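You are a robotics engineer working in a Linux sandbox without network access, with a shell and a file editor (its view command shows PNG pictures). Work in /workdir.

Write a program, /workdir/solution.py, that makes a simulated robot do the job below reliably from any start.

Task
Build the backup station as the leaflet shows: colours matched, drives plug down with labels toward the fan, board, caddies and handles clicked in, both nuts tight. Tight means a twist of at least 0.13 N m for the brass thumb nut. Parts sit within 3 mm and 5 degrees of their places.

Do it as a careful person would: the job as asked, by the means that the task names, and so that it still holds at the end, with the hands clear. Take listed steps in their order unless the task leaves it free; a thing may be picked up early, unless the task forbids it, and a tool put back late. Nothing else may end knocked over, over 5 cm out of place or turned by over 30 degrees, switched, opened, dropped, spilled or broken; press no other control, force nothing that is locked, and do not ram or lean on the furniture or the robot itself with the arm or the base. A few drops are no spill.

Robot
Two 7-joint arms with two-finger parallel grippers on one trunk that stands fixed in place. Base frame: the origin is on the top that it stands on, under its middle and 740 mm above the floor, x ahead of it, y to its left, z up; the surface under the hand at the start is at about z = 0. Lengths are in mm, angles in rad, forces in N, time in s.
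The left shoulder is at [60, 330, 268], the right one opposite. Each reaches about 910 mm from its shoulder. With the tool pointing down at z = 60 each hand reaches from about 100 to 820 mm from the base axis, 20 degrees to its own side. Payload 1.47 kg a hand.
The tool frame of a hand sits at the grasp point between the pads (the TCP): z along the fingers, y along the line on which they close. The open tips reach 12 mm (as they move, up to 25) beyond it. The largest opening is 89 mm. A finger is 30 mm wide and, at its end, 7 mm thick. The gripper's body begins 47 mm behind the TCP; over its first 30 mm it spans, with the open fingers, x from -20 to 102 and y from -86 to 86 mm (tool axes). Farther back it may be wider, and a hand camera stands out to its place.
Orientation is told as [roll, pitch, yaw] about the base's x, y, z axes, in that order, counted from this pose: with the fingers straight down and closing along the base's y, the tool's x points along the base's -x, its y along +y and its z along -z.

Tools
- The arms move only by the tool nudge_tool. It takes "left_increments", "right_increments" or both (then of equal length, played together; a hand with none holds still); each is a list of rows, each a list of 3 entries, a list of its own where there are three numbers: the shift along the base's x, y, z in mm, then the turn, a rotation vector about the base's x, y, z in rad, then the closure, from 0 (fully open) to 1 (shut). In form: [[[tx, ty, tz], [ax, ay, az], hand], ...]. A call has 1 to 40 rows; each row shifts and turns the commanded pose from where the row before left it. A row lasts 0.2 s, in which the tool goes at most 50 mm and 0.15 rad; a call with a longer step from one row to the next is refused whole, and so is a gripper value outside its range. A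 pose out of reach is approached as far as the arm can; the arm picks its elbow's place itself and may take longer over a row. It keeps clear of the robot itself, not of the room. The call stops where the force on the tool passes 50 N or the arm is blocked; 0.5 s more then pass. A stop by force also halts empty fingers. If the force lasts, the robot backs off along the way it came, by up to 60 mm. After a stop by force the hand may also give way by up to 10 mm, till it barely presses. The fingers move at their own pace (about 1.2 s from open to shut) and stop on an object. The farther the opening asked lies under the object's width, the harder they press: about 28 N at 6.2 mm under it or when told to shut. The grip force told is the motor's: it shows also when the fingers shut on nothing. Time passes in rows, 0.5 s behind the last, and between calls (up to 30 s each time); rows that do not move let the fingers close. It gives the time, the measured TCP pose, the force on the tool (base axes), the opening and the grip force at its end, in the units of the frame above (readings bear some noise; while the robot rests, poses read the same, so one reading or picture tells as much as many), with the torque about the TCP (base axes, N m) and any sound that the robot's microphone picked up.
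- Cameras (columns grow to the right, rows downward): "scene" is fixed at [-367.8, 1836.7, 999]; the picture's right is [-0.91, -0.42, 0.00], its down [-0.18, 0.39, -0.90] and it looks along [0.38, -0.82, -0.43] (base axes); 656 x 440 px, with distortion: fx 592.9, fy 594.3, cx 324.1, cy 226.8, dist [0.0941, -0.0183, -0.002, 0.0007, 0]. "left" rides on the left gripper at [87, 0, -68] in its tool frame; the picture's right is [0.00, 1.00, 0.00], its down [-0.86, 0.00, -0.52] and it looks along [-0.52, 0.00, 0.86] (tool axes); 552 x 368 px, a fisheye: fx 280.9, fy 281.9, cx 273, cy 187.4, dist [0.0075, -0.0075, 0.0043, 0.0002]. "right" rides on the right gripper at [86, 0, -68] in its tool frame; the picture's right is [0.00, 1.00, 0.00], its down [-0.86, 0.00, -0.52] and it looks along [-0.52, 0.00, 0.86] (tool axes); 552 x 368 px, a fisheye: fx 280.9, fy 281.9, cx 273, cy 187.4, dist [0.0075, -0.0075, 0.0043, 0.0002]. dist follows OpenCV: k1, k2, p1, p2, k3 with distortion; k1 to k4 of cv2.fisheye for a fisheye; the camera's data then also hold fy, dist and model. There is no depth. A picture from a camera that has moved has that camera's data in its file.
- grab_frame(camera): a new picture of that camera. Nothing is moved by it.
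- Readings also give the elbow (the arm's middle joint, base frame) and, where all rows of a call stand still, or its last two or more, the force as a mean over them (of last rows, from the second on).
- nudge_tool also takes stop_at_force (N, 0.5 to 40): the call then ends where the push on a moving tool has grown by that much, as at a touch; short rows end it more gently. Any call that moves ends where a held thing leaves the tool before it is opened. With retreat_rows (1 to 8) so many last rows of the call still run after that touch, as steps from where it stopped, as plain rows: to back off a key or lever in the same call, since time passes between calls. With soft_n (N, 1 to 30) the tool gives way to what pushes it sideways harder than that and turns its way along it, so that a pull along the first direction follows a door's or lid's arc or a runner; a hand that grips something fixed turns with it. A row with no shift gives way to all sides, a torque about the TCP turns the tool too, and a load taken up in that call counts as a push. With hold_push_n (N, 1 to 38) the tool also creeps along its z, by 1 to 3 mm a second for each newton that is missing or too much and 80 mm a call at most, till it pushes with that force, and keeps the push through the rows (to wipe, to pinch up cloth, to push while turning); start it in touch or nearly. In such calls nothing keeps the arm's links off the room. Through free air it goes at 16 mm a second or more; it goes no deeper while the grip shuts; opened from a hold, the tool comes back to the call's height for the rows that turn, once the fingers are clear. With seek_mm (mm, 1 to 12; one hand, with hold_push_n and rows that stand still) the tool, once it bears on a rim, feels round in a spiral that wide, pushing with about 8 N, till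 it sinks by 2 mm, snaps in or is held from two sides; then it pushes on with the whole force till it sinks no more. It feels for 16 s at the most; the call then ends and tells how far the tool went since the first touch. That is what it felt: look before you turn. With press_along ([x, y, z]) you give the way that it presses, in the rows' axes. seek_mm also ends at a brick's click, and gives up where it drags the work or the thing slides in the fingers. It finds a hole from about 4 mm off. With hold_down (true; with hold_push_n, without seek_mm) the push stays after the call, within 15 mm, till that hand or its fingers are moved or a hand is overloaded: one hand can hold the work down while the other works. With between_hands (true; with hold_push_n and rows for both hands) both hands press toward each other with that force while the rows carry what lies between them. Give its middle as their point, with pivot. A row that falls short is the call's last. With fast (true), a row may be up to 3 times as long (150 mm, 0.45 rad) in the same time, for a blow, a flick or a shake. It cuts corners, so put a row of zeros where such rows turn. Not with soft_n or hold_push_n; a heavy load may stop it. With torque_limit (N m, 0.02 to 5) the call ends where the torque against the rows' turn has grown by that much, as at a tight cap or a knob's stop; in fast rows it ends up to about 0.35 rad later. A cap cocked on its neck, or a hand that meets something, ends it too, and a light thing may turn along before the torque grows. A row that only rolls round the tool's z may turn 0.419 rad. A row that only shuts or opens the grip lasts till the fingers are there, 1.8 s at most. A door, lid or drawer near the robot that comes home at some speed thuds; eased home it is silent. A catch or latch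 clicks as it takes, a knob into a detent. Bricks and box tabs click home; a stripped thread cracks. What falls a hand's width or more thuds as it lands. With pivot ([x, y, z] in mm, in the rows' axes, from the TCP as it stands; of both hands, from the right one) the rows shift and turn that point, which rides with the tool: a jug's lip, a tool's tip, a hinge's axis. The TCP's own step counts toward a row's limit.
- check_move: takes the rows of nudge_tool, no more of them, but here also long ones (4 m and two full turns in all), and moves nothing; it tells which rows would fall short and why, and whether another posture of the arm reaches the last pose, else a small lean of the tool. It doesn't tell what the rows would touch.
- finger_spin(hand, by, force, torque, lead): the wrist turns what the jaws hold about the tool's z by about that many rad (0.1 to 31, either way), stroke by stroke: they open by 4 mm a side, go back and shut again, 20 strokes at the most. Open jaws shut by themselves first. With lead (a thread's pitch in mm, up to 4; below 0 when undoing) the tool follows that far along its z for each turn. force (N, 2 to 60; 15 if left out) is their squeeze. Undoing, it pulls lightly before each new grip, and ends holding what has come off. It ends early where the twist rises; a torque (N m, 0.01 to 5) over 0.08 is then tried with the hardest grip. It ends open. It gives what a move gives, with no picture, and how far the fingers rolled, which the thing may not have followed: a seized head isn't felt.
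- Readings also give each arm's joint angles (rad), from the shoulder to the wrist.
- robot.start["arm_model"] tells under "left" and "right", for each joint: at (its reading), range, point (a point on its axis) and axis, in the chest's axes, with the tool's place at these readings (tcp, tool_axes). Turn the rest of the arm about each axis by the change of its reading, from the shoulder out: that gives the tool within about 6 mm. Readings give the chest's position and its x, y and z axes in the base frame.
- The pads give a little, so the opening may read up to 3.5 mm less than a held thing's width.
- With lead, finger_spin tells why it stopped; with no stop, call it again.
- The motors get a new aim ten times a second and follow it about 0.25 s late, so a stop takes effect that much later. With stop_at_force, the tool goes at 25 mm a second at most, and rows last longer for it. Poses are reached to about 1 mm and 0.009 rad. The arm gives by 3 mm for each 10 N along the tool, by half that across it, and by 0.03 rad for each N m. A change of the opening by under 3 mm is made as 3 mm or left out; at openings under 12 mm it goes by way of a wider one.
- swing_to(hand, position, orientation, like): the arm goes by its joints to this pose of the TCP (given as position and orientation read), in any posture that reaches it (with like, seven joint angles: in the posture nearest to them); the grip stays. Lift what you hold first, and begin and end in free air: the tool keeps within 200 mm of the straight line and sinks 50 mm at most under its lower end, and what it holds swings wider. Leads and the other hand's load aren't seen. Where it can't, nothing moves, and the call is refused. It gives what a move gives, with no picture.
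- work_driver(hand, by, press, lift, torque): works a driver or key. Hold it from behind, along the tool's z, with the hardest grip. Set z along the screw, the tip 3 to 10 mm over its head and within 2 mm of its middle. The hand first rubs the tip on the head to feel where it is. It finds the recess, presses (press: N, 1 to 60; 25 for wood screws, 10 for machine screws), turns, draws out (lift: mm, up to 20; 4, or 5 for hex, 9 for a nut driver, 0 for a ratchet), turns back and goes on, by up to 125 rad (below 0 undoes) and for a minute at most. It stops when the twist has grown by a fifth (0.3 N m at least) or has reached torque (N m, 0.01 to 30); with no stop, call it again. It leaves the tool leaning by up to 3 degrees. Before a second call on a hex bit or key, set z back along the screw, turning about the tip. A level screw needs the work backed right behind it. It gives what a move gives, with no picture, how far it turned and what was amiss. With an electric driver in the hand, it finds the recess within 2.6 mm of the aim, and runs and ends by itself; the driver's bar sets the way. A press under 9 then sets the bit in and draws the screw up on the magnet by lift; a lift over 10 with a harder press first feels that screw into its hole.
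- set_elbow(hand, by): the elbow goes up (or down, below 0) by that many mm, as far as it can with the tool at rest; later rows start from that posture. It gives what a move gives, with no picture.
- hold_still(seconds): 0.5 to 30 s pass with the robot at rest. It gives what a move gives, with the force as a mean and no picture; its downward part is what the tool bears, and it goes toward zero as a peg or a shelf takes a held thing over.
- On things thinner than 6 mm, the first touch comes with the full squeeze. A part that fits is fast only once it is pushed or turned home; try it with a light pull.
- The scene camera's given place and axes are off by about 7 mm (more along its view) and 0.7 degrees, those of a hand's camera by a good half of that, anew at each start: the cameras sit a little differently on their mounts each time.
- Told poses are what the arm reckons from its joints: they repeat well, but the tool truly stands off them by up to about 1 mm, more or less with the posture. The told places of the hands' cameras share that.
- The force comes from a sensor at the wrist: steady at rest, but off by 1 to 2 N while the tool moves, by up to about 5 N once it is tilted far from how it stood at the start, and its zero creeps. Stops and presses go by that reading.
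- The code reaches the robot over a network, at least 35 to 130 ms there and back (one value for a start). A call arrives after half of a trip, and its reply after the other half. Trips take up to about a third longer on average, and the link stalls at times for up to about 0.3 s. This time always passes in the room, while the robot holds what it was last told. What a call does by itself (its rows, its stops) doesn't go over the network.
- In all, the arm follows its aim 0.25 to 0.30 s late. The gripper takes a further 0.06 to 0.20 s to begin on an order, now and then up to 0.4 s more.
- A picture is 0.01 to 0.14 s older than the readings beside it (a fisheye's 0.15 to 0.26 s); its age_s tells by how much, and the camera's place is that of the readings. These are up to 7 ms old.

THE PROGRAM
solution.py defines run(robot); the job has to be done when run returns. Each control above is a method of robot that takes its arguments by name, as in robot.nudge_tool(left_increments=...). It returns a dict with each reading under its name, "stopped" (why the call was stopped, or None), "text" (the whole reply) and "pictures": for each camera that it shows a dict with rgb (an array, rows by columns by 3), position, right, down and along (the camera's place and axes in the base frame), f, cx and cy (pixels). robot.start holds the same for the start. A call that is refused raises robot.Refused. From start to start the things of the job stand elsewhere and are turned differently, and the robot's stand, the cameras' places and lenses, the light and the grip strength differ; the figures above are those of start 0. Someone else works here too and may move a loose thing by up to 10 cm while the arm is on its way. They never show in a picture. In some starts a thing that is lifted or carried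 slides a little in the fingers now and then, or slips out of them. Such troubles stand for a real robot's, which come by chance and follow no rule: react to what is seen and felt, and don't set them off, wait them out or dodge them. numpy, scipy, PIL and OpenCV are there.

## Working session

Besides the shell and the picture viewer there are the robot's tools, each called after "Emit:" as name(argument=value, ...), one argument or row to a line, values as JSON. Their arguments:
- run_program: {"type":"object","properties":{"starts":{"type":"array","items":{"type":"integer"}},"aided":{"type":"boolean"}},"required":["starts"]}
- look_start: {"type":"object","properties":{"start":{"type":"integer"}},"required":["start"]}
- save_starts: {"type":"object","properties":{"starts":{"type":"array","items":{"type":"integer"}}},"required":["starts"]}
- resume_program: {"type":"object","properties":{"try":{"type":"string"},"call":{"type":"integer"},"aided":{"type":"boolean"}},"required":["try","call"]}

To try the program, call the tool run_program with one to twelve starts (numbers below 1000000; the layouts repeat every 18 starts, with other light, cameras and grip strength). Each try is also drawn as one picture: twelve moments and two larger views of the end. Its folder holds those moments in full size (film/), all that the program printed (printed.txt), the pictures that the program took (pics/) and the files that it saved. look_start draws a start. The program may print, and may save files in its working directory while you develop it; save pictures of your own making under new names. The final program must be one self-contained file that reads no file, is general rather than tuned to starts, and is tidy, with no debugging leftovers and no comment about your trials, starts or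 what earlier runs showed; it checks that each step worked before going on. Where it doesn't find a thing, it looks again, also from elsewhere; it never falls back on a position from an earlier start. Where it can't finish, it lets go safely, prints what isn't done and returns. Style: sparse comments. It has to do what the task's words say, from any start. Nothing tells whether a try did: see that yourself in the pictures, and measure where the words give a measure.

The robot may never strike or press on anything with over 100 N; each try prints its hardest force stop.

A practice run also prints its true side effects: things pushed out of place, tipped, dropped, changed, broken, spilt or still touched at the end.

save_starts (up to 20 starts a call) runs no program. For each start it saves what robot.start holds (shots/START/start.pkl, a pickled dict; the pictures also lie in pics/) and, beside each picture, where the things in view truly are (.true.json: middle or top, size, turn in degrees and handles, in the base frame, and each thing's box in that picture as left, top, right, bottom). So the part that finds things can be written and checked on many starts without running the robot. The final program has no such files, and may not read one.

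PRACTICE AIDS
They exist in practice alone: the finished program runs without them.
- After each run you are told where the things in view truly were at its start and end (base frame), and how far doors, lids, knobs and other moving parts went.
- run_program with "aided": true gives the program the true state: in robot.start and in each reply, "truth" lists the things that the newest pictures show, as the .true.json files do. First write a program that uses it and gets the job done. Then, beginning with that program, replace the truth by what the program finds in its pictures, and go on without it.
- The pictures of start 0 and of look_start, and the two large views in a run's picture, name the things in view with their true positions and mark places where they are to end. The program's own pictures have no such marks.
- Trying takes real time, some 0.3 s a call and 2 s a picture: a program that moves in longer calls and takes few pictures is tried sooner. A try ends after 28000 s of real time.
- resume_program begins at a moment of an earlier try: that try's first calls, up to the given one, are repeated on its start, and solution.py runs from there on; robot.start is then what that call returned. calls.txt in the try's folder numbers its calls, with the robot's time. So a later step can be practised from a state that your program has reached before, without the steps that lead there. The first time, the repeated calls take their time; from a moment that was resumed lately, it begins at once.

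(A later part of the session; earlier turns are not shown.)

```bash
cd /workdir/dev; cat src/c_view.py src/d_parts.py
```

```text
# ---------------------------------------------------------------- pictures

TABLE_RGB = np.array([0.31, 0.44, 0.45], np.float32)
# hue, saturation and value ranges once a picture is balanced on the table's colour
TINTS = {
    "table": ((166, 200), (0.2, 0.62), (0.14, 0.75)),
    "red": ((342, 371), (0.42, 1), (0.1, 9)),
    "yellow": ((43, 72), (0.42, 1), (0.14, 9)),
    "green": ((95, 152), (0.3, 1), (0.1, 9)),
    "blue": ((205, 240), (0.36, 1), (0.1, 9)),
    "wood": ((16, 42), (0.25, 0.85), (0.2, 9)),
    "brass": ((35, 70), (0.3, 1), (0.12, 9)),
    "white": ((0, 360), (0, 0.2), (0.5, 9)),
    "dark": ((0, 360), (0, 0.25), (0, 0.36)),
    "dim": ((0, 360), (0, 1), (0, 0.2)),
}


def reading_pose(reply, hand):
    roll, pitch, yaw = reply[hand + "_orientation"]
    return shift(*reply[hand + "_position"]) @ turn(z=yaw) @ turn(y=pitch) @ turn(x=roll) @ TOOL_DOWN


def picture_pose(picture):
    pose = shift(*picture["position"])
    u, _, v = np.linalg.svd(np.array([picture["right"], picture["down"], picture["along"]], float).T)
    pose[:3, :3] = u @ v
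    return pose


def lookup(image, pixels, how=cv2.INTER_LINEAR):
    flat = pixels.reshape(-1, 2).astype(np.float32)
    padded = np.pad(flat, ((0, 1024 - len(flat) % 1024), (0, 0))).reshape(-1, 1024, 2)
    values = cv2.remap(image, padded, None, how).reshape((-1,) + image.shape[2:])
    return values[:len(flat)].reshape(pixels.shape[:-1] + image.shape[2:])


class View:
    """A hand camera's picture, its pose, and the pixels that the fingers leave free."""

    def __init__(self, picture, hand, tool, mount, opening):
        self.hand, self.tool, self.pose, self.opening = hand, tool, tool @ mount, opening
        self.focal = np.array([picture["f"], picture["fy"]])
        self.centre = np.array([picture["cx"], picture["cy"]])
        self.dist = picture["dist"]
        rgb = cv2.GaussianBlur(np.asarray(picture["rgb"], np.float32) / 255, (0, 0), 0.6)
        self.free = self.free_pixels(rgb.shape[:2])
        hue, sat, val = cv2.split(cv2.cvtColor(rgb, cv2.COLOR_RGB2HSV))
        table = (abs(hue - 170) < 28) & (sat > 0.16) & (sat < 0.5) & (val > 0.15) & (self.free > 0)
        if table.sum() > 300:
            table &= val >= np.percentile(val[table], 40)
            rgb *= TABLE_RGB / np.median(rgb[table], 0)
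        self.rgb, self.hsv = rgb, cv2.cvtColor(rgb, cv2.COLOR_RGB2HSV)
        self.masks = {}

    @property
    def eye(self):
        return self.pose[:3, 3]

    def free_pixels(self, size):
        free = np.zeros(size, np.float32)
        cv2.circle(free[2:-2, 2:-2], (int(self.centre[0]), int(self.centre[1])), int(1.03 * self.focal[0]), 1, -1)
        half, tip = self.opening / 2, tip_reach(self.opening)
        for side in (-1, 1):
            knuckle = [(3, -40), (15, -40), (36, -57), (36, -75), (-half / 2, -75)]
            for width, outline in ((17, lattice((-1, 8), (1, -40))), (10, lattice((0, 14), (-8, -45))), (17, knuckle)):
                corners = [(x, side * (half + y), tip + z) for x in (-width, width) for y, z in outline]
                cv2.fillConvexPoly(free, cv2.convexHull(self.project(apply(self.tool, corners)).astype(np.int32)), 0)
        free[int(self.project(apply(self.tool, [(20, 0, -42)]))[0, 1]):] = 0
        return free

    def project(self, points):
        local = (points - self.eye) @ self.pose[:3, :3]
        radius = np.hypot(local[..., 0], local[..., 1]) + 1e-9
        angle = np.arctan2(radius, local[..., 2])
        bent = angle * np.polyval([*self.dist[3::-1], 1], np.minimum(angle, 1.3) ** 2)
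        return local[..., :2] * (bent / radius)[..., None] * self.focal + self.centre

    def mask(self, tint):
        if tint not in self.masks:
            (h0, h1), (s0, s1), (v0, v1) = TINTS[tint]
            hue, sat, val = cv2.split(self.hsv)
            hit = ((hue - h0) % 360 <= h1 - h0) & (sat >= s0) & (sat <= s1) & (val >= v0) & (val <= v1)
            self.masks[tint] = hit * self.free
        return self.masks[tint]


def tint_share(views, tint, points):
    """For each point, how many views show the tint there and how many see the place at all."""
    hits = seen = 0
    for view in views:
        pixels = view.project(points)
        hits = hits + lookup(view.mask(tint), pixels)
        seen = seen + lookup(view.free, pixels)
    return hits, seen


class Plan:
    """A level grid of points."""

    def __init__(self, centre, half, step):
        self.step = step
        self.xy = np.stack(np.meshgrid(span(half[0], step), span(half[1], step), indexing="ij"), -1) + centre[:2]

    def at(self, z):
        return np.dstack([self.xy, np.full(self.xy.shape[:2], float(z))])

    def morph(self, mask, kind, size):
        kernel = cv2.getStructuringElement(cv2.MORPH_ELLIPSE, (int(size / self.step) | 1,) * 2)
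        return cv2.morphologyEx(mask.astype(np.uint8), kind, kernel) > 0

# ---------------------------------------------------------------- edge models

def ring(u0, u1, v0, v1, z):
    corners = [(u0, v0, z), (u1, v0, z), (u1, v1, z), (u0, v1, z)]
    return list(zip(corners, corners[1:] + corners[:1]))


def box_lines(u0, u1, v0, v1, z0, z1):
    posts = [((u, v, z0), (u, v, z1)) for u in (u0, u1) for v in (v0, v1)]
    return ring(u0, u1, v0, v1, z0) + ring(u0, u1, v0, v1, z1) + posts


class Shape:
    """A rigid thing as boxes and as points along its edges."""

    def __init__(self, boxes, lines=None, marks=(), step=2.5):
        self.boxes = np.sort(np.array(boxes, float).reshape(-1, 3, 2))
        points, tangents = self.sample([line for box in boxes for line in box_lines(*box)] if lines is None else lines, step)
        if lines is None:
            probes = points[:, None] + 0.1 * lattice(*[(-1, 1)] * 3)
            filled = ((probes[..., None, :] > self.boxes[..., 0]) & (probes[..., None, :] < self.boxes[..., 1])).all(-1)
            convex = filled.any(-1).sum(-1) <= 2
            points, tangents = points[convex], tangents[convex]
        if marks:
            points, tangents = map(np.vstack, zip((points, tangents), self.sample(marks, step / 3)))
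        self.points, self.tangents = points, tangents

    @staticmethod
    def sample(lines, step):
        points, tangents = [], []
        for a, b in np.array(lines, float):
            count = int(max(1, norm(b - a) / step, min(8, 2 * norm(b - a))))
            points.append(a + np.outer((np.arange(count) + 0.5) / count, b - a))
            tangents.append(np.tile(unit(b - a), (count, 1)))
        return np.vstack(points), np.vstack(tangents)

    def moved(self, pose):
        """The same shape after a shift and quarter turns."""
        other = copy.copy(self)
        other.points, other.tangents = apply(pose, self.points), self.tangents @ pose[:3, :3].T
        other.boxes = np.sort(np.swapaxes(apply(pose, np.swapaxes(self.boxes, 1, 2)), 1, 2))
        return other

    def hides(self, pose, eye, points, grow=-0.25):
        eye = apply(inv(pose), [eye])[0]
        rays = (apply(inv(pose), points) - eye)[:, None] + 1e-7
        near, far = (self.boxes[..., 0] - grow - eye) / rays, (self.boxes[..., 1] + grow - eye) / rays
        enter, leave = np.minimum(near, far).max(2), np.maximum(near, far).min(2)
        return ((enter < leave) & (enter < 1) & (leave > 0)).any(1)

    def visible(self, view, pose, blockers=()):
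        """The edge points that the view should show, their pixels, and the edges' normals there."""
        points = apply(pose, self.points)
        pixels = view.project(points)
        along = view.project(apply(pose, self.points + 0.5 * self.tangents)) - pixels
        shown = (lookup(view.free, pixels) > 0.99) & (norm(along) > 0.12) & ~self.hides(pose, view.eye, points)
        for shape, place in blockers:
            shown &= ~shape.hides(place, view.eye, points, 1.0)
        return self.points[shown], pixels[shown], unit(along[shown])[:, ::-1] * (1, -1)


def find_edges(view, pixels, normals, reach):
    """The likeliest edge along each normal: how far off it lies and how clear it is (0 to 1)."""
    steps = span(reach + 1, 0.25)
    line = pixels[:, None] + normals[:, None] * steps[:, None]
    across = normals[:, None, ::-1] * (1, -1)
    light = abs(sum(lookup(view.rgb, line + k * across, cv2.INTER_CUBIC) for k in (-1, 0, 1)) / 3) ** 2
    slope, steps = norm(light[:, 4:] - light[:, :-4]), steps[2:-2]
    shade = np.sqrt(light)
    clarity = np.minimum(norm(shade[:, 4:] - shade[:, :-4]) / (0.035 + 0.13 * norm(shade[:, 2:-2])), 1)
    peak = (slope[:, 1:-1] >= slope[:, :-2]) & (slope[:, 1:-1] > slope[:, 2:])
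    merit = peak * (clarity * np.exp(-(steps / reach) ** 2))[:, 1:-1]
    row, best = np.arange(len(pixels)), merit.argmax(1) + 1
    a, b, c = slope[row, best - 1], slope[row, best], slope[row, best + 1]
    found = steps[best] + np.clip(0.125 * (a - c) / np.minimum(a - 2 * b + c, -1e-9), -0.2, 0.2)
    return found, np.clip(1.25 * clarity[row, best] - 0.25, 0, 1) * peak.any(1)


def adjust(scene, spread, reaches):
    """Tunes numbers till the shapes lie on the edges in their views.

    scene(numbers) lists (view, shape, pose, blockers); spread is the doubt in each number.
    Returns the numbers and the share of the edges that the pictures bear out."""
    spread = np.asarray(spread, float)
    amount, share, eye = np.zeros(len(spread)), 0.0, np.eye(len(spread))
    for reach in reaches:
        probes = [scene(spread * (amount + 0.01 * row)) for row in eye]
        slopes, errors, weights = [], [], []
        for k, (view, shape, pose, blockers) in enumerate(scene(spread * amount)):
            points, pixels, normals = shape.visible(view, pose, blockers)
            if len(points):
                moved = view.project(apply(np.array([probe[k][2] for probe in probes]), points))
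                slopes.append(((moved - pixels) * normals).sum(-1).T / 0.01)
                found, clarity = find_edges(view, pixels, normals, reach)
                errors.append(found)
                weights.append(clarity)
        if sum(map(len, errors)) < 12:
            return 0 * spread, 0.0
        slopes, errors, weights = map(np.concatenate, (slopes, errors, weights))
        step = 0 * amount
        for _ in range(6):
            trust = weights / (1 + ((errors - slopes @ step) / (0.25 * reach)) ** 2)
            step = np.linalg.solve(slopes.T * trust @ slopes + 0.7 * eye, slopes.T @ (trust * errors) - 0.7 * amount)
        amount += step
        share = np.mean(np.minimum(2 * weights, 1) * (abs(errors - slopes @ step) < 0.8))
    return spread * amount, share


def fit(views, shape, pose, spread, reaches=(4, 3, 2, 1.5, 1.5), blockers=()):
    step, share = adjust(lambda step: [(view, shape, pose @ twist(step), blockers) for view in views], spread, reaches)
    return pose @ twist(step), share


def contrast(view, pixels, others):
    one, other = lookup(view.rgb, pixels), lookup(view.rgb, others)
    return norm(one - other) / (0.08 + 0.15 * norm(one + other))


def search(views, shape, pose, steps, width, blockers=(), keep=1):
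    """Of the given steps away from a pose, the poses whose edges lie on the most contrast."""
    trials, merit = pose @ twists(steps), np.zeros(len(steps))
    for view in views:
        points, _, normals = shape.visible(view, pose, blockers)
        thin = len(points) // 150 + 1
        pixels, normals = view.project(apply(trials, points[::thin])), width * normals[::thin]
        merit += (np.tanh(contrast(view, pixels + normals, pixels - normals)) * lookup(view.free, pixels)).sum(1) * thin
    best = []
    for _ in range(keep):
        best.append(merit.argmax())
        merit[norm((steps - steps[best[-1]]) * (1, 1, 1, 30, 30, 30)) < 4] = -1
    return trials[best]


def locate(views, shape, pose, steps, spread, width=2.0, blockers=(), keep=3):
    fits = [fit(views, shape, trial, spread, blockers=blockers)
            for trial in search(views, shape, pose, steps, width, blockers, keep)]
    return max(fits, key=lambda found: found[1])
# ---------------------------------------------------------------- the kit

def finger_shape(opening):
    lines = np.array([((15.5, 7, -15), (15.5, 7, -1)), ((15.5, 2.4, 0), (15.5, 6.6, 0)), ((15.5, 2.7, 0), (15.5, 6.9, 0)),
                      ((-10, -0.3, -1), (10, -0.3, -1)), ((-15, -0.3, -33), (-15, -0.3, -5)),
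                      ((8, 13.3, -31), (8, 13.3, -12)), ((8, 21, -45.5), (8, 27, -52.5))])
    lines += (0, opening / 2, tip_reach(opening) - 1.5)
    return Shape([], np.vstack([lines, lines * (1, -1, 1)]), step=1.3)


END, SIDE, RIM, STUD = 111.0, 44.65, 100.0, 103.5
BAYS = {"blue": 32.0, "green": 4.0, "yellow": -24.0, "red": -52.0}


def housing_shape():
    walls = [(-END, END, s * 41, s * SIDE, 0, RIM) for s in (-1, 1)] + [(s * 95.5, s * END, -SIDE, SIDE, 0, RIM) for s in (-1, 1)]
    studs = [(s * (STUD - 5), s * (STUD + 5), -5, 5, RIM, RIM + 35) for s in (-1, 1)]
    lines = ring(-END, END, -SIDE, SIDE, RIM) + [((u, -40, RIM), (u, 40, RIM)) for u in (-95.5, 95.5)]
    lines += [((u, v, 10), (u, v, RIM)) for u in (-END, END) for v in (-SIDE, SIDE)]
    marks = []
    for bay, edge, s in itertools.product(BAYS.values(), (-9, 9), (-1, 1)):
        u = bay + edge
        marks += [((u, s * 42.3, RIM), (u, s * 44.3, RIM)), ((u, s * SIDE, RIM - 1), (u, s * SIDE, RIM - 9))]
    return Shape(walls + studs, lines, marks)


HOUSING = housing_shape()


def mirrored(boxes, us=(1,), vs=(-1, 1)):
    return [(s * u0, s * u1, t * v0, t * v1, z0, z1) for u0, u1, v0, v1, z0, z1 in boxes for s in us for t in vs]


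def circle(radius, z):
    points = [(radius * np.cos(a), radius * np.sin(a), z) for a in np.linspace(0, 2 * PI, 33)]
    return list(zip(points, points[1:]))


class Kind:
    """A sort of part: x runs through its thickness, y along its width and z up from its foot.

    patch is the size and height of the area that shows its tint from above; rests are the ways that it may lie."""

    def __init__(self, shape, tint, patch, rests=(np.eye(4),)):
        self.shape, self.tint, self.patch, self.rests = shape, tint, np.array(patch, float), rests
        self.low, self.high = shape.boxes[..., 0].min(0), shape.boxes[..., 1].max(0)
        self.middle = (self.low + self.high) / 2


RACK_TOP = 26.0
RACKED = (shift(z=6),)
RACK = Shape([(-26, 26, -53, 53, 0, RACK_TOP)], step=50)
HANDLE_RESTS = [shift(z=height) @ turn(y=k * PI / 2) @ shift(z=-9.5) for k, height in enumerate((9.5, 7.5, 9.8, 7.5))]
NUT_RESTS = [np.eye(4)] + [turn(z=k * PI / 8) @ shift(z=8.4) @ turn(y=PI / 2) @ shift(z=-5) for k in range(8)]
BOARD = Kind(Shape([(-0.8, 0.8, -39.3, 39.3, 0, 89.5), (-5, 5, -24, 24, 86, 99.5)]), "white", (10, 50, 104), RACKED)
FILTER = Kind(Shape([(-3, 3, -39.2, 39.2, 0, 98)]), "white", (6, 79, 103), RACKED)
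FAN = Kind(Shape([(-7.5, 7.5, -39.2, 39.2, 0, 79)]), "dark", (15, 79, 84), RACKED)
DRIVE_LINES = ring(-4.75, 3.9, -35, 35, 100) + ring(-4.75, 4.75, -35, 35, 0) + box_lines(-4.75, 4.3, -35, 35, 0, 100)[8:]
DRIVE = Kind(Shape([(-4.75, 4.1, -35, 35, 0, 100)], DRIVE_LINES), "dark", (10, 70, 105), RACKED)
CADDY_SHAPE = Shape(mirrored([(-7.5, 7.5, 36, 39.35, 0, 91.5), (-7.5, 7.5, -1, 39.35, 0, 4)])
                    + mirrored([(5.6, 7.5, 30, 39.35, 0, 91.5), (5.6, 7.5, -1, 39.35, 65, 79.5)], (-1, 1)))
HANDLE_SHAPE = Shape([(-7.5, 7.5, -39.35, 39.35, 12, 19)] + mirrored([(-7.5, 7.5, 29.8, 39.35, 0, 19)]), step=1.5)
CADDIES = {colour: Kind(CADDY_SHAPE, colour, (15, 79, 84), RACKED) for colour in BAYS}
HANDLES = {colour: Kind(HANDLE_SHAPE, colour, (15, 79, 12), HANDLE_RESTS) for colour in BAYS}
LID = Kind(Shape([(-SIDE, SIDE, -111.3, 111.3, 0, 25.7), (-6.5, 6.5, -34.5, 34.5, 25.7, 41.5)], step=4), "dark", (90, 224, 22))
CLOSED = Shape([(-111.3, 111.3, -SIDE, SIDE, 0, RIM + 25.7), (-34.5, 34.5, -6.5, 6.5, RIM + 25.7, RIM + 41.5)], step=4)
NUT = Kind(Shape([(-6.2, 6.2, -6.2, 6.2, 0, 10), (-8.3, 8.3, -3, 3, 0, 10), (-3, 3, -8.3, 8.3, 0, 10)],
                 circle(8.9, 10) + circle(8.9, 0) + circle(2.6, 10)[::2]), "brass", (16, 16, 8), NUT_RESTS)
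NUT_ON_SIDE = Shape(NUT.shape.boxes, circle(8.6, 10) + circle(8.6, 0), [((0, v, 0), (0, v, 10)) for v in (-8.6, 8.6)])
CASE = Kind(HOUSING, "dim", (80, 190, 95), (turn(z=PI / 2), turn(z=-PI / 2)))
```

```bash
cd /workdir/dev; cat src/e_find.py
```

```text
# ---------------------------------------------------------------- finding things

BENCH = Plan((430, -150), (560, 1000), 3)


def block(pose, u0, u1, v0, v1, z0, z1):
    """An obstacle: the pose of a box's middle and its half sizes."""
    return pose @ shift((u0 + u1) / 2, (v0 + v1) / 2, (z0 + z1) / 2), np.abs([u1 - u0, v1 - v0, z1 - z0]) / 2


def bare_table(views):
    hits, seen = tint_share(views, "table", BENCH.at(0))
    return BENCH.morph(hits > 0.5, cv2.MORPH_OPEN, 12), seen > 0.9


def find_walls(views):
    """The straight ends of the table top to the right and ahead, taken to be walls."""
    bare, seen = bare_table(views)
    bare = BENCH.morph(bare, cv2.MORPH_OPEN, 33)
    rim = BENCH.xy[bare & BENCH.morph(seen & ~bare, cv2.MORPH_DILATE, 9)]
    walls = {}
    for name, around in (("side wall", -PI / 2), ("front wall", 0)):
        angles = around + span(0.6, 0.005)
        depth = rim @ [np.cos(angles), np.sin(angles)]
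        end = np.percentile(depth, 99.7, axis=0)
        support = np.clip(1 - abs(end - 3 - depth) / 8, 0, 1).sum(0)
        best = support.argmax()
        if support[best] * BENCH.step > 60:
            walls[name] = block(turn(z=angles[best]), end[best], end[best] + 600, -2000, 2000, -100, 2000)
    return walls


MOUNT_DOUBT = (2.5, 2.5, 6, 0.008, 0.008, 0.008)
ARM_DOUBT = (0.4, 0.4, 0.4, 0.0015, 0.0015, 0.0015)


def finger_view(view):
    whole = copy.copy(view)
    whole.free = np.pad(np.ones_like(view.free)[3:-3, 3:-3], 3)
    return whole


def mount_from_fingers(view):
    """Where the camera sits on its hand, told from the outline of the open fingers."""
    mount = inv(view.tool) @ view.pose
    fingers = finger_shape(view.opening).moved(inv(mount))
    steps = lattice(span(9, 1), span(9, 1), span(18, 1.5), [0], [0], [0])
    return mount @ inv(locate([finger_view(view)], fingers, view.pose, steps, MOUNT_DOUBT, 3)[0]) @ view.pose


def mount_from_housing(views, housing):
    """The camera's mount and the housing's pose, from views of the housing all round."""
    fingers, wholes = finger_shape(views[0].opening), [finger_view(view) for view in views]

    def scene(numbers):
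        terms, undo = [], inv(twist(numbers[:6]))
        for view, whole, error in zip(views, wholes, numbers[12:].reshape(-1, 6)):
            seeming = view.pose @ undo @ inv(view.pose) @ view.tool
            terms += [(whole, fingers, seeming, ()),
                      (view, HOUSING, seeming @ twist(error) @ inv(view.tool) @ housing @ twist(numbers[6:12]), ())]
        return terms

    spread = np.r_[MOUNT_DOUBT, 3, 3, 0.15, 0.001, 0.001, 0.02, np.tile(ARM_DOUBT, len(views))]
    numbers, share = adjust(scene, spread, (7, 5, 4, 3, 2, 1.5, 1.5))
    return inv(views[0].tool) @ views[0].pose @ twist(numbers[:6]), housing @ twist(numbers[6:12]), share


def peaks(plan, layer, ground, size, count, margin=8):
    """The poses where a patch of this size stands out most in a layer, with its ground showing round it."""
    grid = Plan((0, 0), [norm(size) / 2 + margin] * 2, plan.step).xy
    best, turned = np.full(layer.shape, -1.0), np.zeros(layer.shape)
    for angle in np.arange(0, PI, 8 / size[1]) if size[1] > size[0] else [0]:
        out = (abs(grid @ turn(z=angle)[:2, :2]) - size / 2).max(-1)
        inner, outer = np.clip(0.5 - out / plan.step, 0, 1), (out > 1.5) & (out < margin + 1.5)
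        inner, outer = inner / inner.sum(), outer / outer.sum()
        score = cv2.filter2D(layer, -1, inner - 0.8 * outer) * np.minimum(1.4 * cv2.filter2D(ground, -1, outer), 1)
        turned[score > best], best = angle, np.maximum(score, best)
    found = []
    for _ in range(count):
        at = np.unravel_index(best.argmax(), best.shape)
        found.append((shift(*plan.xy[at]) @ turn(z=turned[at]), best[at]))
        best[(abs((plan.xy - plan.xy[at]) @ found[-1][0][:2, :2]) < (0.7 * size + 8)).all(-1)] = -1
    return found


def tinted(views, kind, pose):
    """The share of a thing's bulk that shows its tint."""
    hits, seen = tint_share(views, kind.tint, apply(pose, np.vstack([cells(*box.T, 6) for box in kind.shape.boxes])))
    return hits.sum() / max(seen.sum(), 1)


def settle(views, kind, spot, doubt=6.0, rests=None, sway=None):
    """The pose in which a thing near a spot on the bench best matches the views, and how well it does."""
    fits, sway = [], sway or doubt / kind.patch[1] * (kind.patch[1] > kind.patch[0])
    steps = lattice(span(doubt, 1), span(doubt, 1), [0], [0], [0], np.unique(np.linspace(-1.5, 1.5, 9) * sway))
    for rest in rests or kind.rests:
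        shape, play = (NUT_ON_SIDE, 0.15) if kind is NUT and not upright(rest) else (kind.shape, sway + 1e-4)
        pose, share = locate(views, shape.moved(rest), spot, steps, (3, 3, 0.2, 0.002, 0.002, play),
                             blockers=[(RACK, spot)] * (kind.rests is RACKED))
        fits.append((pose @ rest, share))
    return max(fits, key=lambda found: found[1] + (kind.tint in BAYS) * min(tinted(views, kind, found[0]), 0.8) / 2)


def examine(views, kind, pose):
    """A thing's pose, and whether it is there: all views tell how it lies, the last one where exactly."""
    rests, doubt, sway = kind.rests, 8, None
    if len(views) > 1:
        pose, doubt = settle(views, kind, footprint(kind, pose), 8)[0], 2
        sway = 0.002 if kind.rests is RACKED else None
        rests = [min(rests, key=lambda rest: apart(footprint(kind, pose) @ rest, pose)[1])]
    elif kind is NUT:
        pose = next((found for merit, found in sightings(views, NUT, Plan(pose[:2, 3], (42, 42), 1.5), 1) if merit > 0.3), pose)
    pose, share = settle(views[-1:], kind, footprint(kind, pose), doubt, rests, sway)
    colour = tinted(views[-1:], kind, pose)
    note("  close", views[-1].hand, "-", share, colour, pose)  #D
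    plain = colour > (0.78 if kind.tint in BAYS else 0.95)
    return pose, share > (0.27 if plain else 0.42) and (colour > 0.6 or kind is not NUT)


def crowding(views, tool, opening):
    """The share of the fingers' way down that no view shows to be free."""
    sides = np.outer((-1, 1), opening / 2 + np.array([1, 5, 9])).ravel()
    points = apply(tool, lattice(span(17, 3.4), sides, tip_reach(opening) - np.array([0, 10, 20])))
    hits, seen = tint_share(views, "table", points)
    return np.mean(np.logical_and(hits < 0.3, seen > 0.5))


def sightings(views, kind, plan=BENCH, count=8):
    """Merit and pose of each place where the views show a thing of this kind, the likeliest first."""
    hits, seen = tint_share(views, kind.tint, plan.at(kind.patch[2]))
    if kind.rests is RACKED:
        ground = tint_share(views, "wood", plan.at(RACK_TOP))[0]
    else:
        ground = tint_share(views, "table", plan.at(0))[0]
        seen = 0.3 * seen + 0.7 * (hits + tint_share(views, "table", plan.at(kind.patch[2]))[0])
    found = []
    for spot, contrast in peaks(plan, hits / np.maximum(seen, 1), np.minimum(ground, 1), kind.patch[:2], count):
        top = apply(spot, [(0, 0, kind.patch[2])])
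        points = apply(spot, lattice(span(kind.patch[0] / 2, 3), span(kind.patch[1] / 2, 3), kind.patch[2:]))
        near = sorted((view for view in views if lookup(view.mask(kind.tint), view.project(points)).mean() > 0.35),
                      key=lambda view: norm(view.eye - top[0]))
        if contrast > 0.15 and near:
            pose, share = settle(near[:3], kind, spot, 6 + kind.patch[0] / 12)
            found.append((share * contrast ** 0.5, pose))
    return sorted(found, key=lambda sighting: -sighting[0])


def paint(mask, view, blocks, value):
    for pose, half in blocks:
        for middle in cells(-half, half, 45):
            corners = apply(pose, middle + lattice(*[(-1, 1)] * 3) * half / (half // 22.5 + 1))
            cv2.fillConvexPoly(mask, cv2.convexHull(np.rint(view.project(corners)).astype(np.int32)), value)


def novelty(view, kind, bare, racks, others):
    """Above 0 where a view shows the kind's colour in place of bare bench or rack, below 0 where it shows these."""
    was_bare = np.zeros(view.free.shape, np.uint8)
    column, row = np.clip(np.rint(view.project(bare)), 0, np.array(was_bare.shape[::-1]) - 1).astype(int).T
    was_bare[row, column] = 1
    was_bare = cv2.erode(cv2.dilate(was_bare, np.ones((5, 5))), np.ones((9, 9)))
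    paint(was_bare, view, racks, 1)
    paint(was_bare, view, others, 0)
    ground = np.maximum(view.mask("table"), view.mask("wood"))
    if kind.tint in BAYS:
        own = view.mask(kind.tint) * (1 + was_bare) / 2
    else:
        own = np.maximum(view.free * (view.hsv[..., 1] < 0.25), view.mask("blue") * (kind is BOARD)) * (1 - ground) * was_bare
    slope = norm(np.dstack([cv2.Sobel(view.rgb, -1, *order) for order in ((0, 1), (1, 0))])) / (0.16 + 0.6 * norm(view.rgb))
    edge = cv2.GaussianBlur(np.tanh(slope), (0, 0), 1)
    return cv2.dilate(own, np.ones((3, 3))) * (0.5 + edge) - 1.5 * cv2.erode(ground, np.ones((3, 3)))


def find_fallen(views, novelties, kind, near, blockers, dice, count=30000):
    """The pose of the middle of a tall part that may stand askew, lean or lie anywhere near a pose, and how well it fits."""
    plan = Plan(near[:2, 3], (230, 230), 2.5)
    grid = np.stack([plan.at(z) for z in np.arange(-2.5, 140, 2.5)], 2).astype(np.float32)
    evidence = sum(lookup(layer, view.project(grid)) for view, layer in zip(views, novelties)) / len(views)
    evidence[..., 0] = -2
    shape = kind.shape.moved(shift(*-kind.middle))
    inner = np.vstack([cells(*box.T, 8) for box in shape.boxes])
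    points = np.vstack([dice.permutation(shape.points)[:110], dice.permutation(inner)[:20]])

    def merit(poses):
        cell = np.clip(np.rint((apply(poses, points) - grid[0, 0, 0]) / 2.5), 0, np.array(evidence.shape) - 1).astype(int)
        return evidence[cell[..., 0], cell[..., 1], cell[..., 2]].mean(-1) - norm(poses[..., :2, 3] - near[:2, 3]) / 1500

    def anywhere(low, high):
        return shift(*near[:2, 3]) @ twists(dice.uniform((-200, -200, low, 0, 0, -PI), (200, 200, high, 0, 0, PI), (count, 6)))

    on_edge = twists(np.outer(dice.integers(4, size=count), (0, 0, 0, PI / 2, 0, 0)))
    fits = []
    for poses in (near @ shift(*kind.middle) @ twists(dice.normal((0, 0, 10, 0, 0, 0), (12, 12, 8, 0.35, 0.35, 0.06), (count, 6))),
                  anywhere(kind.high[0], kind.high[0] + 3) @ turn(y=PI / 2),
                  anywhere(39, 50) @ on_edge,
                  anywhere(10, 60) @ twists(dice.normal(0, (0, 0, 0, 0, 2, 0), (count, 6))) @ on_edge):
        for keep, size in ((150, 7), (120, 5), (100, 4), (80, 3), (60, 2), (50, 1.5), (40, 1), (40, 0.7)):
            steps = dice.normal(0, np.repeat((size, size / 35), 3), (80, 6)) * (dice.random((80, 6)) < 0.6)
            trials = poses[np.argsort(-merit(poses))[:keep], None] @ twists(np.vstack([np.zeros(6), steps]))
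            poses = trials[np.arange(keep), merit(trials).argmax(1)]
        distinct = []
        for pose in poses[np.argsort(-merit(poses))]:
            if all(np.greater(apart(pose, other), (4, 0.12)).any() for other in distinct):
                distinct.append(pose)
        fits += [fit(views, shape, pose, (3, 3, 3, 0.06, 0.06, 0.06), (5, 4, 3, 2, 1.5), blockers) for pose in distinct[:4]]
    pose, share = max(fits, key=lambda found: found[1] + 0.5 * merit(found[0]))
    if abs(pose[2, 0]) > 0.95 and pose[2, 3] < kind.high[0] + 8:
        flat = shift(*pose[:2, 3], kind.high[0]) @ turn(z=np.arctan2(-pose[0, 1], pose[1, 1])) @ turn(y=-np.sign(pose[2, 0]) * PI / 2)
        steps = lattice([0], span(6, 1), span(6, 1), span(0.1, 0.025), [0], [0])
        level = locate(views, shape, flat, steps, (0.1, 3, 3, 0.05, 0.001 + 0.05 * (kind is BOARD), 0.001), blockers=blockers)
        if level[1] > share - 0.08:
            return level
    return pose, share


def most_changed(views, novelties, tried):
    """The spot on the bench that looks most like a fallen part, apart from those tried before."""
    pixels = [view.project(BENCH.at(5)) for view in views]
    seen = sum(lookup(view.free, at) for view, at in zip(views, pixels))
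    evidence = cv2.blur(np.maximum(sum(map(lookup, novelties, pixels)), 0) / np.maximum(seen, 2), (15, 15))
    for spot in tried:
        evidence[norm(BENCH.xy - spot[:2, 3]) < 80] *= 0.5
    return shift(*BENCH.xy.reshape(-1, 2)[np.argmax(evidence * (norm(BENCH.xy - tried[0][:2, 3]) < 420))])


def right_way_round(views, kind, middle, before):
    """Of the poses that give a fallen part the same outline, the one that its marks and its pose before speak for."""
    def merit(pose):
        likely = -apart(pose, before)[1] - apart(pose, before)[0] / 100
        for view in views if kind in (BOARD, DRIVE) else ():
            facing = abs(unit(view.eye - middle[:3, 3]) @ pose[:3, 0])
            likely += max(facing - 0.45, 0) * np.clip(20 * face_match(view, kind, pose), -4, 4)
        return likely

    rolls = np.arange(0, 2 * PI, PI / 2 if kind is FAN else PI if kind in (FILTER, DRIVE) else 2 * PI)
    return max((middle @ turn(x=roll) @ turn(z=yaw) @ shift(*-kind.middle) for roll, yaw in lattice(rolls, (0, PI))), key=merit)


def find_leaflet(views, housing):
    """The leaning white sheet nearest to the housing, as an obstacle."""
    lean = turn(y=PI / 6)
    sheet = apply(lean, lattice([0], span(196, 49), (8, 60, 130, 220, 305)))
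    border = apply(lean, np.vstack([lattice([0], (-232, 232), span(140, 35) + 160), lattice([0], span(196, 28), (-25, -8, 338))]))

    def merit(poses):
        white, seen = tint_share(views, "white", apply(poses, sheet))
        table = tint_share(views, "table", apply(poses, np.vstack([sheet, border])))[0]
        return white.mean(1) - 3 * table[:, :len(sheet)].mean(1) + table[:, len(sheet):].mean(1)

    pose = shift(*housing[:2, 3]) @ shift(x=150)
    for scale in (1, 0.5, 0.25, 0.1, 0.04):
        poses = pose @ twists(scale * lattice(span(150, 25), span(200, 40), [0], [0], [0], span(0.7, 0.14)))
        pose = poses[merit(poses).argmax()]
    return {"leaflet": block(pose @ lean, -4, 170, -221, 221, -100, 328)} if merit(pose[None])[0] > 1 else {}


def marks_shown(views, housing):
    """How plainly the colour marks show where this pose of the housing has them."""
    return sum(tint_share(views, colour, apply(housing, lattice(bay + span(6, 2), (-44.5, 44.5), (RIM - 4, RIM))))[0].mean()
               for colour, bay in BAYS.items())


def front_mark(view, kind, pose):
    """Above 0 if the face that x points out of looks like a drive's label or the board's heat sink."""
    if kind is DRIVE:
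        face = view.project(apply(pose, lattice([5], span(26, 4), range(70, 94, 4))))
        return np.median(lookup(view.hsv, face)[:, 2]) - 0.21
    red, green, blue = lookup(view.rgb, view.project(apply(pose, lattice([8], span(10, 2), range(62, 78, 2))))).mean(0)
    return (red - blue) / (red + green + blue + 1e-6) - 0.1


def face_match(view, kind, pose):
    """Above 0 if the face in view, front or back, looks as it should in this pose."""
    if apply(inv(pose), [view.eye])[0, 0] > 0:
        return front_mark(view, kind, pose)
    return -front_mark(view, kind, pose @ turn(z=PI))


PADS = shift(z=18)
SWAYS = lattice([0], [0], [0], span(0.06, 0.002), [0], [0])
SLIDES = lattice(span(1.2, 0.4), [0], np.arange(-1, 14, 0.5), [0], span(0.24, 0.004), [0])


def slide_in_hand(views, kind, pose):
    """Roughly where a part has got to between the pads since it was taken."""
    for steps in (SWAYS, SLIDES):
        points, _, normals = kind.shape.visible(views[-1], views[-1].tool @ pose)
        telling = np.flatnonzero((abs(normals[:, 1]) > 0.8) == (steps is SLIDES))
        telling = telling[::len(telling) // 60 + 1]
        if len(telling):
            trials, away = PADS @ twists(steps) @ inv(PADS) @ pose, norm(steps / (2, 1, 2, 0.02, 0.02, 1))
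            pixels, normals = views[-1].project(apply(views[-1].tool @ trials, points[telling])), 1.2 * normals[telling]
            merit = sum(np.log1p(8 * np.tanh(contrast(view, pixels + normals, pixels - normals) / 2)).mean(1) for view in views)
            pose = trials[np.argmax(merit * (1 - 0.1 * np.tanh(away) - 0.02 * away))]
    return pose


def pose_in_hand(views, kind, pose):
    """A held part's exact pose in the tool's frame; blur makes a thin one look thicker or thinner."""
    def scene(numbers):
        stretch = np.diag([1, 1 + numbers[6], 1, 1])
        return [(view, kind.shape, view.tool @ PADS @ twist(numbers) @ stretch @ inv(PADS) @ pose, ()) for view in views]

    if abs(pose[1, :3]) @ kind.high < 15:
        numbers, share = adjust(scene, (0.6, 0.3, 0.4, 0.006, 0.005, 0.004, 0.1), (3, 2, 1.5, 1.5))
    else:
        numbers, share = adjust(scene, (0.6, 0.3, 0.4, 0.006, 0.005, 0.02, 0.003), (4, 3, 2, 1.5, 1.5))
    return PADS @ twist(numbers) @ inv(PADS) @ pose, share
```

```bash
cd /workdir/dev; cat src/f_rig.py
```

```text
# ---------------------------------------------------------------- moving

CLEAR = 150.0
WIGGLE = (0, 0.014, -0.014, 0.03, -0.03, 0)


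class Trouble(Exception):
    """A step did not go as planned."""


class NoWay(Trouble):
    """A move was not made."""


class Rig:
    """The two arms, their cameras, and the obstacles that they keep clear of."""

    def __init__(self, robot):
        self.robot, self.last = robot, robot.start
        self.arms = {hand: Arm(robot.start, hand) for hand in HANDS}
        self.closure = {hand: 0.0 for hand in HANDS}
        self.tare = {hand: np.zeros(6) for hand in HANDS}
        self.heard, self.parking, self.refused, self.dice = "", {}, [], np.random.default_rng(0)
        self.visited = {hand: [] for hand in HANDS}
        self.load = {hand: np.zeros((0, 4)) for hand in HANDS}
        self.mount = {hand: inv(self.tool(hand)) @ picture_pose(robot.start["pictures"][hand]) for hand in HANDS}
        self.obstacles = {"table": block(np.eye(4), -2000, 2000, -2000, 2000, -500, -2),
                          "things": block(np.eye(4), 150, 900, -1100, 1000, 0, 125),
                          "mast": block(np.eye(4), -250, 45, -45, 45, 0, 1200)}

    def tool(self, hand):
        return reading_pose(self.last, hand)

    def joints(self, hand):
        return np.array(self.last[hand + "_joint angles"], float)

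    def opening(self, hand):
        return self.last[hand + "_opening"]

    def force(self, hand):
        return self.last.get(hand + "_mean force", self.last[hand + "_contact_force"]) - self.tare[hand][:3]

    def lever(self, hand, frame):
        """Where in a frame's xy plane the push on the tool acts."""
        force = self.force(hand)
        moment = 1000 * (self.last[hand + "_moment"] - self.tare[hand][3:]) + np.cross(self.tool(hand)[:3, 3] - frame[:3, 3], force)
        return (np.cross(frame[:3, 2], moment) @ frame[:3, :2]) / max(force @ frame[:3, 2], 3)

    def height(self, hand):
        return self.last[hand + "_position"][2]

    def tips(self, hand):
        return self.height(hand) - tip_reach(self.opening(hand))

    def call(self, name, **arguments):
        try:
            self.last = getattr(self.robot, name)(**arguments)
        except self.robot.Refused as refusal:
            raise NoWay(f"{name} was refused: {refusal}") from None
        self.heard += str(self.last.get("heard") or "")
        trace(self, name, arguments)  #D
        return self.last["stopped"]

    def look(self, hand):
        self.call("hold_still", seconds=0.5)
        picture = self.robot.grab_frame(camera=hand)["pictures"][hand]
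        record(self, hand, picture)  #D
        return self.view(hand, picture)

    def view(self, hand, picture):
        return View(picture, hand, self.tool(hand), self.mount[hand], self.opening(hand))

    def tool_balls(self, hand, opening=None):
        return np.vstack([hand_balls(self.opening(hand) if opening is None else opening), self.load[hand]])

    def gaps(self, centres, radii, skip=()):
        """How far each ball stays from the obstacles, beyond a margin that grows with its size."""
        gap = np.full(centres.shape[:-1], 500.0)
        for name, (pose, half) in self.obstacles.items():
            if name not in skip:
                out = abs((centres - pose[:3, 3]) @ pose[:3, :3]) - half
                gap = np.minimum(gap, norm(np.maximum(out, 0)) + np.minimum(out.max(-1), 0))
        return gap - radii - np.maximum((radii / 11) ** 2 - 2, 0)

    def leeway(self, tool, opening):
        """The spare room round a hand that is down among the things."""
        balls = hand_balls(opening)
        centres, radii = apply(tool, balls[:, :3]), balls[:, 3]
        return min(self.gaps(centres, radii, ("table", "things")).min(), (centres[:, 2] - radii - 3)[radii > 8].min())

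    def in_sight(self, hand, point):
        eye = (self.tool(hand) @ self.mount[hand])[:3, 3]
        return self.gaps(np.linspace(eye, point, 50), 0, ("table", "things")).min() > 7

    def room(self, hand, q, tool_balls, skip=(), beside=None):
        """The least spare room of an arm in each posture, with the other arm as it is or in the posture beside."""
        centres, radii = self.arms[hand].balls(q, tool_balls)
        gap = self.gaps(centres[:, 4:], radii[4:], skip).min(1)
        if hand not in skip:
            own = norm(centres[:, 17:, None] - centres[:, None, :8]) - radii[17:, None] - radii[:8]
            gap = np.minimum(gap, own.min((1, 2)) - 27)
        other = other_hand(hand)
        if other not in skip:
            beside = self.joints(other) if beside is None else beside
            others, sizes = self.arms[other].balls(beside[None], self.tool_balls(other))
            big = sizes > 8
            between = norm(centres[:, :, None] - others[:, None, big]) - radii[:, None] - sizes[big]
            gap = np.minimum(gap, between.min((1, 2)) - 18)
        for arm, posture in self.refused:
            gap[(arm == hand) & (abs(q - posture).max(1) < 0.12)] = -20
        return gap

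    def plan(self, hand, path, opening=None, skip=()):
        """The cost and the posture from which a hand best runs along a path of poses, with the other arm parked."""
        arm, beside = self.arms[hand], self.parking.get(other_hand(hand))
        fingers = hand_balls(self.opening(hand) if opening is None else opening)
        first, lean = arm.postures(path[0])
        cost = 1.5 * lean ** 2 + 0.15 * first[:, 2] ** 2 + 0.1 * first[:, 4] ** 2 + 0.1 * norm(first - self.joints(hand))
        order = [k for k in np.argsort(cost) if arm.slack(first[k]) > 0.1][:24]
        q, first, cost, worry = first[order], first[order], cost[order], np.zeros(len(order))
        for pose in waypoints(path):
            if len(q):
                q = arm.follow(q, pose)
                room, slack = self.room(hand, q, fingers, (*skip, "things"), beside), arm.slack(q)
                centres, radii = arm.balls(q, fingers[:0])
                elbows = self.gaps(centres[:, 4:17], radii[4:17]).min(1)
                worry = np.maximum(worry, np.maximum(1 - elbows / 30, 0) + 2 * np.maximum(0.35 - slack, 0)
                                   + np.maximum(1.1 - q[:, 3], 0))
                good = (room > 0) & (slack > 0.1) & (q[:, 3] > 0.55)
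                q, first, cost, worry = q[good], first[good], cost[good], worry[good]
        if not len(q):
            return np.inf, None
        return (cost + worry).min(), first[(cost + worry).argmin()]

    def passable(self, hand, a, b, tight_ends=(True, True)):
        """Whether a run by joints keeps clear; its tight ends may lie nearer to things than its middle."""
        count = int(abs((b - a) * (1, 1, 1, 1, 0.5, 0.5, 0.3)).max() / 0.05) + 4
        room = self.room(hand, np.linspace(a, b, count), self.tool_balls(hand))
        return bool(room.min() >= min([15, *room[[0, -1]][list(tight_ends)]]) - 2 and room[len(room) // 2] > -2)

    def route(self, hand, goal):
        arm, here = self.arms[hand], self.joints(hand)
        if self.passable(hand, here, goal):
            return [goal]
        stops = self.visited[hand][-25:] + [self.parking[hand]]
        for q, rise in itertools.product(np.linspace(here, goal, 5), (0, 70, 160)):
            options = arm.postures(shift(z=rise) @ arm.tool(q))[0]
            options = options[(arm.slack(options) > 0.08) & (self.room(hand, options, self.tool_balls(hand)) > 18)]
            stops += list(options[np.argsort(norm(options - q))][:7:2])
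        stops.sort(key=lambda q: norm(q - here) + norm(q - goal))
        strewn = self.dice.permutation(np.linspace(here, goal, 300)) + self.dice.normal(0, (0.35,) * 6 + (0.05,), (300, 7))
        stops += list(strewn[(arm.slack(strewn) > 0.08) & (self.room(hand, strewn, self.tool_balls(hand)) > 25)][:40])
        ways = [[here]]
        for way in ways:
            unreached = []
            for q in stops:
                if not self.passable(hand, way[-1], q, (len(way) == 1, False)):
                    unreached.append(q)
                elif self.passable(hand, q, goal, (False, True)):
                    return way[1:] + [q, goal]
                else:
                    ways.append(way + [q])
            stops = unreached
        note("  no way", hand, here, goal, self.joints(other_hand(hand)))  #D
        self.refused.append((hand, goal))
        raise NoWay(f"the {hand} arm has no free way")

    def swing(self, hand, goal):
        arm, stops = self.arms[hand], self.route(hand, goal)
        while stops:
            here = self.joints(hand)
            while arm.strays(here, stops[0]):
                stops.insert(0, halfway(here, stops[0]))
            pose = arm.tool(stops[0])
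            angles = Rotation.from_matrix((pose @ TOOL_DOWN)[:3, :3]).as_euler("xyz")
            try:
                stopped = self.call("swing_to", hand=hand, position=pose[:3, 3].tolist(), orientation=angles.tolist(),
                                    like=stops[0].tolist())
            except NoWay:
                note("  refused", hand, here, stops[0], self.joints(other_hand(hand)))  #D
                if abs(stops[0] - here).max() < 0.3:
                    self.refused += [(hand, stops[0]), (hand, goal)]
                    raise
                stops.insert(0, halfway(here, stops[0]))
                continue
            if abs(self.joints(hand) - stops[0]).max() > 0.5: note("  other posture", hand, here, stops[0], self.joints(hand))  #D
            if stopped:
                raise Trouble(stopped)
            self.visited[hand].append(stops.pop(0))

    def find_parking(self):
        for hand in HANDS:
            x, y, _ = self.arms[hand].shoulder
            postures = [self.plan(hand, [shift(x + 230, y * out, 360) @ turn(z=PI) @ TOOL_DOWN], skip=[other_hand(hand)])[1]
                        for out in (1.3, 1.1, 0.9, 0.7)]
            self.parking[hand] = next((q for q in postures if q is not None and self.room(
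                hand, q[None], self.tool_balls(hand), HANDS)[0] > 15), self.joints(hand))

    def park(self, hand):
        if abs(self.parking[hand] - self.joints(hand)).max() > 0.1:
            self.rise(hand)
            self.swing(hand, self.parking[hand])

    def reach(self, hand, path, skip=()):
        """Brings a hand to the first pose of a path, in a posture fit for the rest of it."""
        posture, other = self.plan(hand, path, skip=skip)[1], other_hand(hand)
        if posture is None:
            raise NoWay(f"the {hand} hand cannot get there")
        way = np.linspace(self.joints(hand), posture, 8)[1:]
        for pose in waypoints(path):
            way = np.vstack([way, self.arms[hand].follow(way[-1:], pose)])
        if other not in skip and self.room(hand, way, self.tool_balls(hand), (*self.obstacles, hand)).min() < 70:
            self.park(other)
        self.swing(hand, posture)

    def nudge(self, hand, steps, **options):
        rows = [[list(map(float, step[:3])), list(map(float, step[3:])), self.closure[hand]] for step in steps]
        return self.call("nudge_tool", **{hand + "_increments": rows}, **options)

    def move(self, hand, goal, pace=20.0, **options):
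        """A straight move; returns why it was stopped, if it was."""
        here = self.tool(hand)
        whole = np.r_[goal[:3, 3] - here[:3, 3], rotvec(goal @ inv(here))]
        count = min(int(max(norm(whole[:3]) / pace, norm(whole[3:]) / 0.1)) + 1, 40)
        return self.nudge(hand, [whole / count] * count, **options)

    def go(self, hand, goal, pace=20.0, **options):
        stopped = self.move(hand, goal, pace, **options)
        if stopped:
            raise Trouble(stopped)

    def rise(self, hand, height=CLEAR, pace=20.0):
        """Straight up until the hand and what it holds are above a height."""
        balls, tool = self.tool_balls(hand), self.tool(hand)
        missing = height - (apply(tool, balls[:, :3])[:, 2] - balls[:, 3]).min()
        if missing > 3:
            self.go(hand, shift(z=missing) @ tool, pace)

    def zero(self, hand):
        self.tare[hand] = np.r_[self.tare[hand][:3] + self.force(hand), self.last[hand + "_moment"]]

    def sink(self, hand, by, pace, force):
        """Straight down until something is felt; tells whether it was."""
        stopped = by > 0.2 and self.move(hand, shift(z=-by) @ self.tool(hand), pace, stop_at_force=force)
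        if stopped and "force" not in stopped:
            raise Trouble(stopped)
        return bool(stopped)

    def bear(self, hand, push):
        """Presses straight down with this force; the arm's own give would also push sideways."""
        step = self.arms[hand].give(self.joints(hand)) @ (self.force(hand) - (0, 0, push))
        count = int(norm(step) / 2.5) + 1
        self.nudge(hand, [np.r_[step / count, 0, 0, 0]] * count + [np.zeros(6)])

    def press(self, hand, push, lowest):
        """Follows what gives way under this force, no farther than to a height of the tips."""
        for _ in range(10):
            if self.force(hand)[2] < 0.85 * push and self.tips(hand) > lowest:
                self.bear(hand, push)

    def lower(self, hand, by, pace, pushes):
        """Down by so much, bearing on what stops the hand and twisting a little; tells whether it got there."""
        goal = self.height(hand) - by
        while self.sink(hand, self.height(hand) - goal, pace, pushes[0]) and self.height(hand) > goal + 1:
            stuck = self.height(hand)
            for push, yaw in [(push, 0) for push in pushes[1:]] + [(0, yaw) for yaw in np.diff(WIGGLE)]:
                if push:
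                    self.bear(hand, push)
                else:
                    self.nudge(hand, [(0, 0, 0, 0, 0, yaw)])
                if self.height(hand) < stuck - 1.5:
                    break
            note("  bore", stuck - goal, self.height(hand) - goal, push, yaw * 1000, self.force(hand))  #D
            if self.height(hand) >= stuck - 1.5:
                return False
            if norm(self.force(hand)) > 2:
                self.bear(hand, 0)
        return True

    def trim(self, hand, goal, point=(0, 0, 0)):
        """Small moves until the tool is square to the goal and a point that rides with it is in place."""
        for left in (3, 2, 1, 0):
            here = self.tool(hand)
            miss, askew = (apply(goal, [point]) - apply(here, [point]))[0], rotvec(goal @ inv(here))
            askew *= (abs(askew) > (0.007, 0.007, 0.004)) * (left > 1)
            if norm(miss * (1, 1, 0.4)) < 0.35 and not askew.any():
                break
            self.nudge(hand, [np.r_[miss - np.cross(askew, here[:3, :3] @ point), askew]])
        note("  trim", left, inv(goal) @ self.tool(hand))  #D

    def grip(self, hand, opening):
        self.closure[hand] = float(np.clip(1 - opening / 88.9, 0, 1))
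        self.nudge(hand, [np.zeros(6)])
        return self.opening(hand)
```

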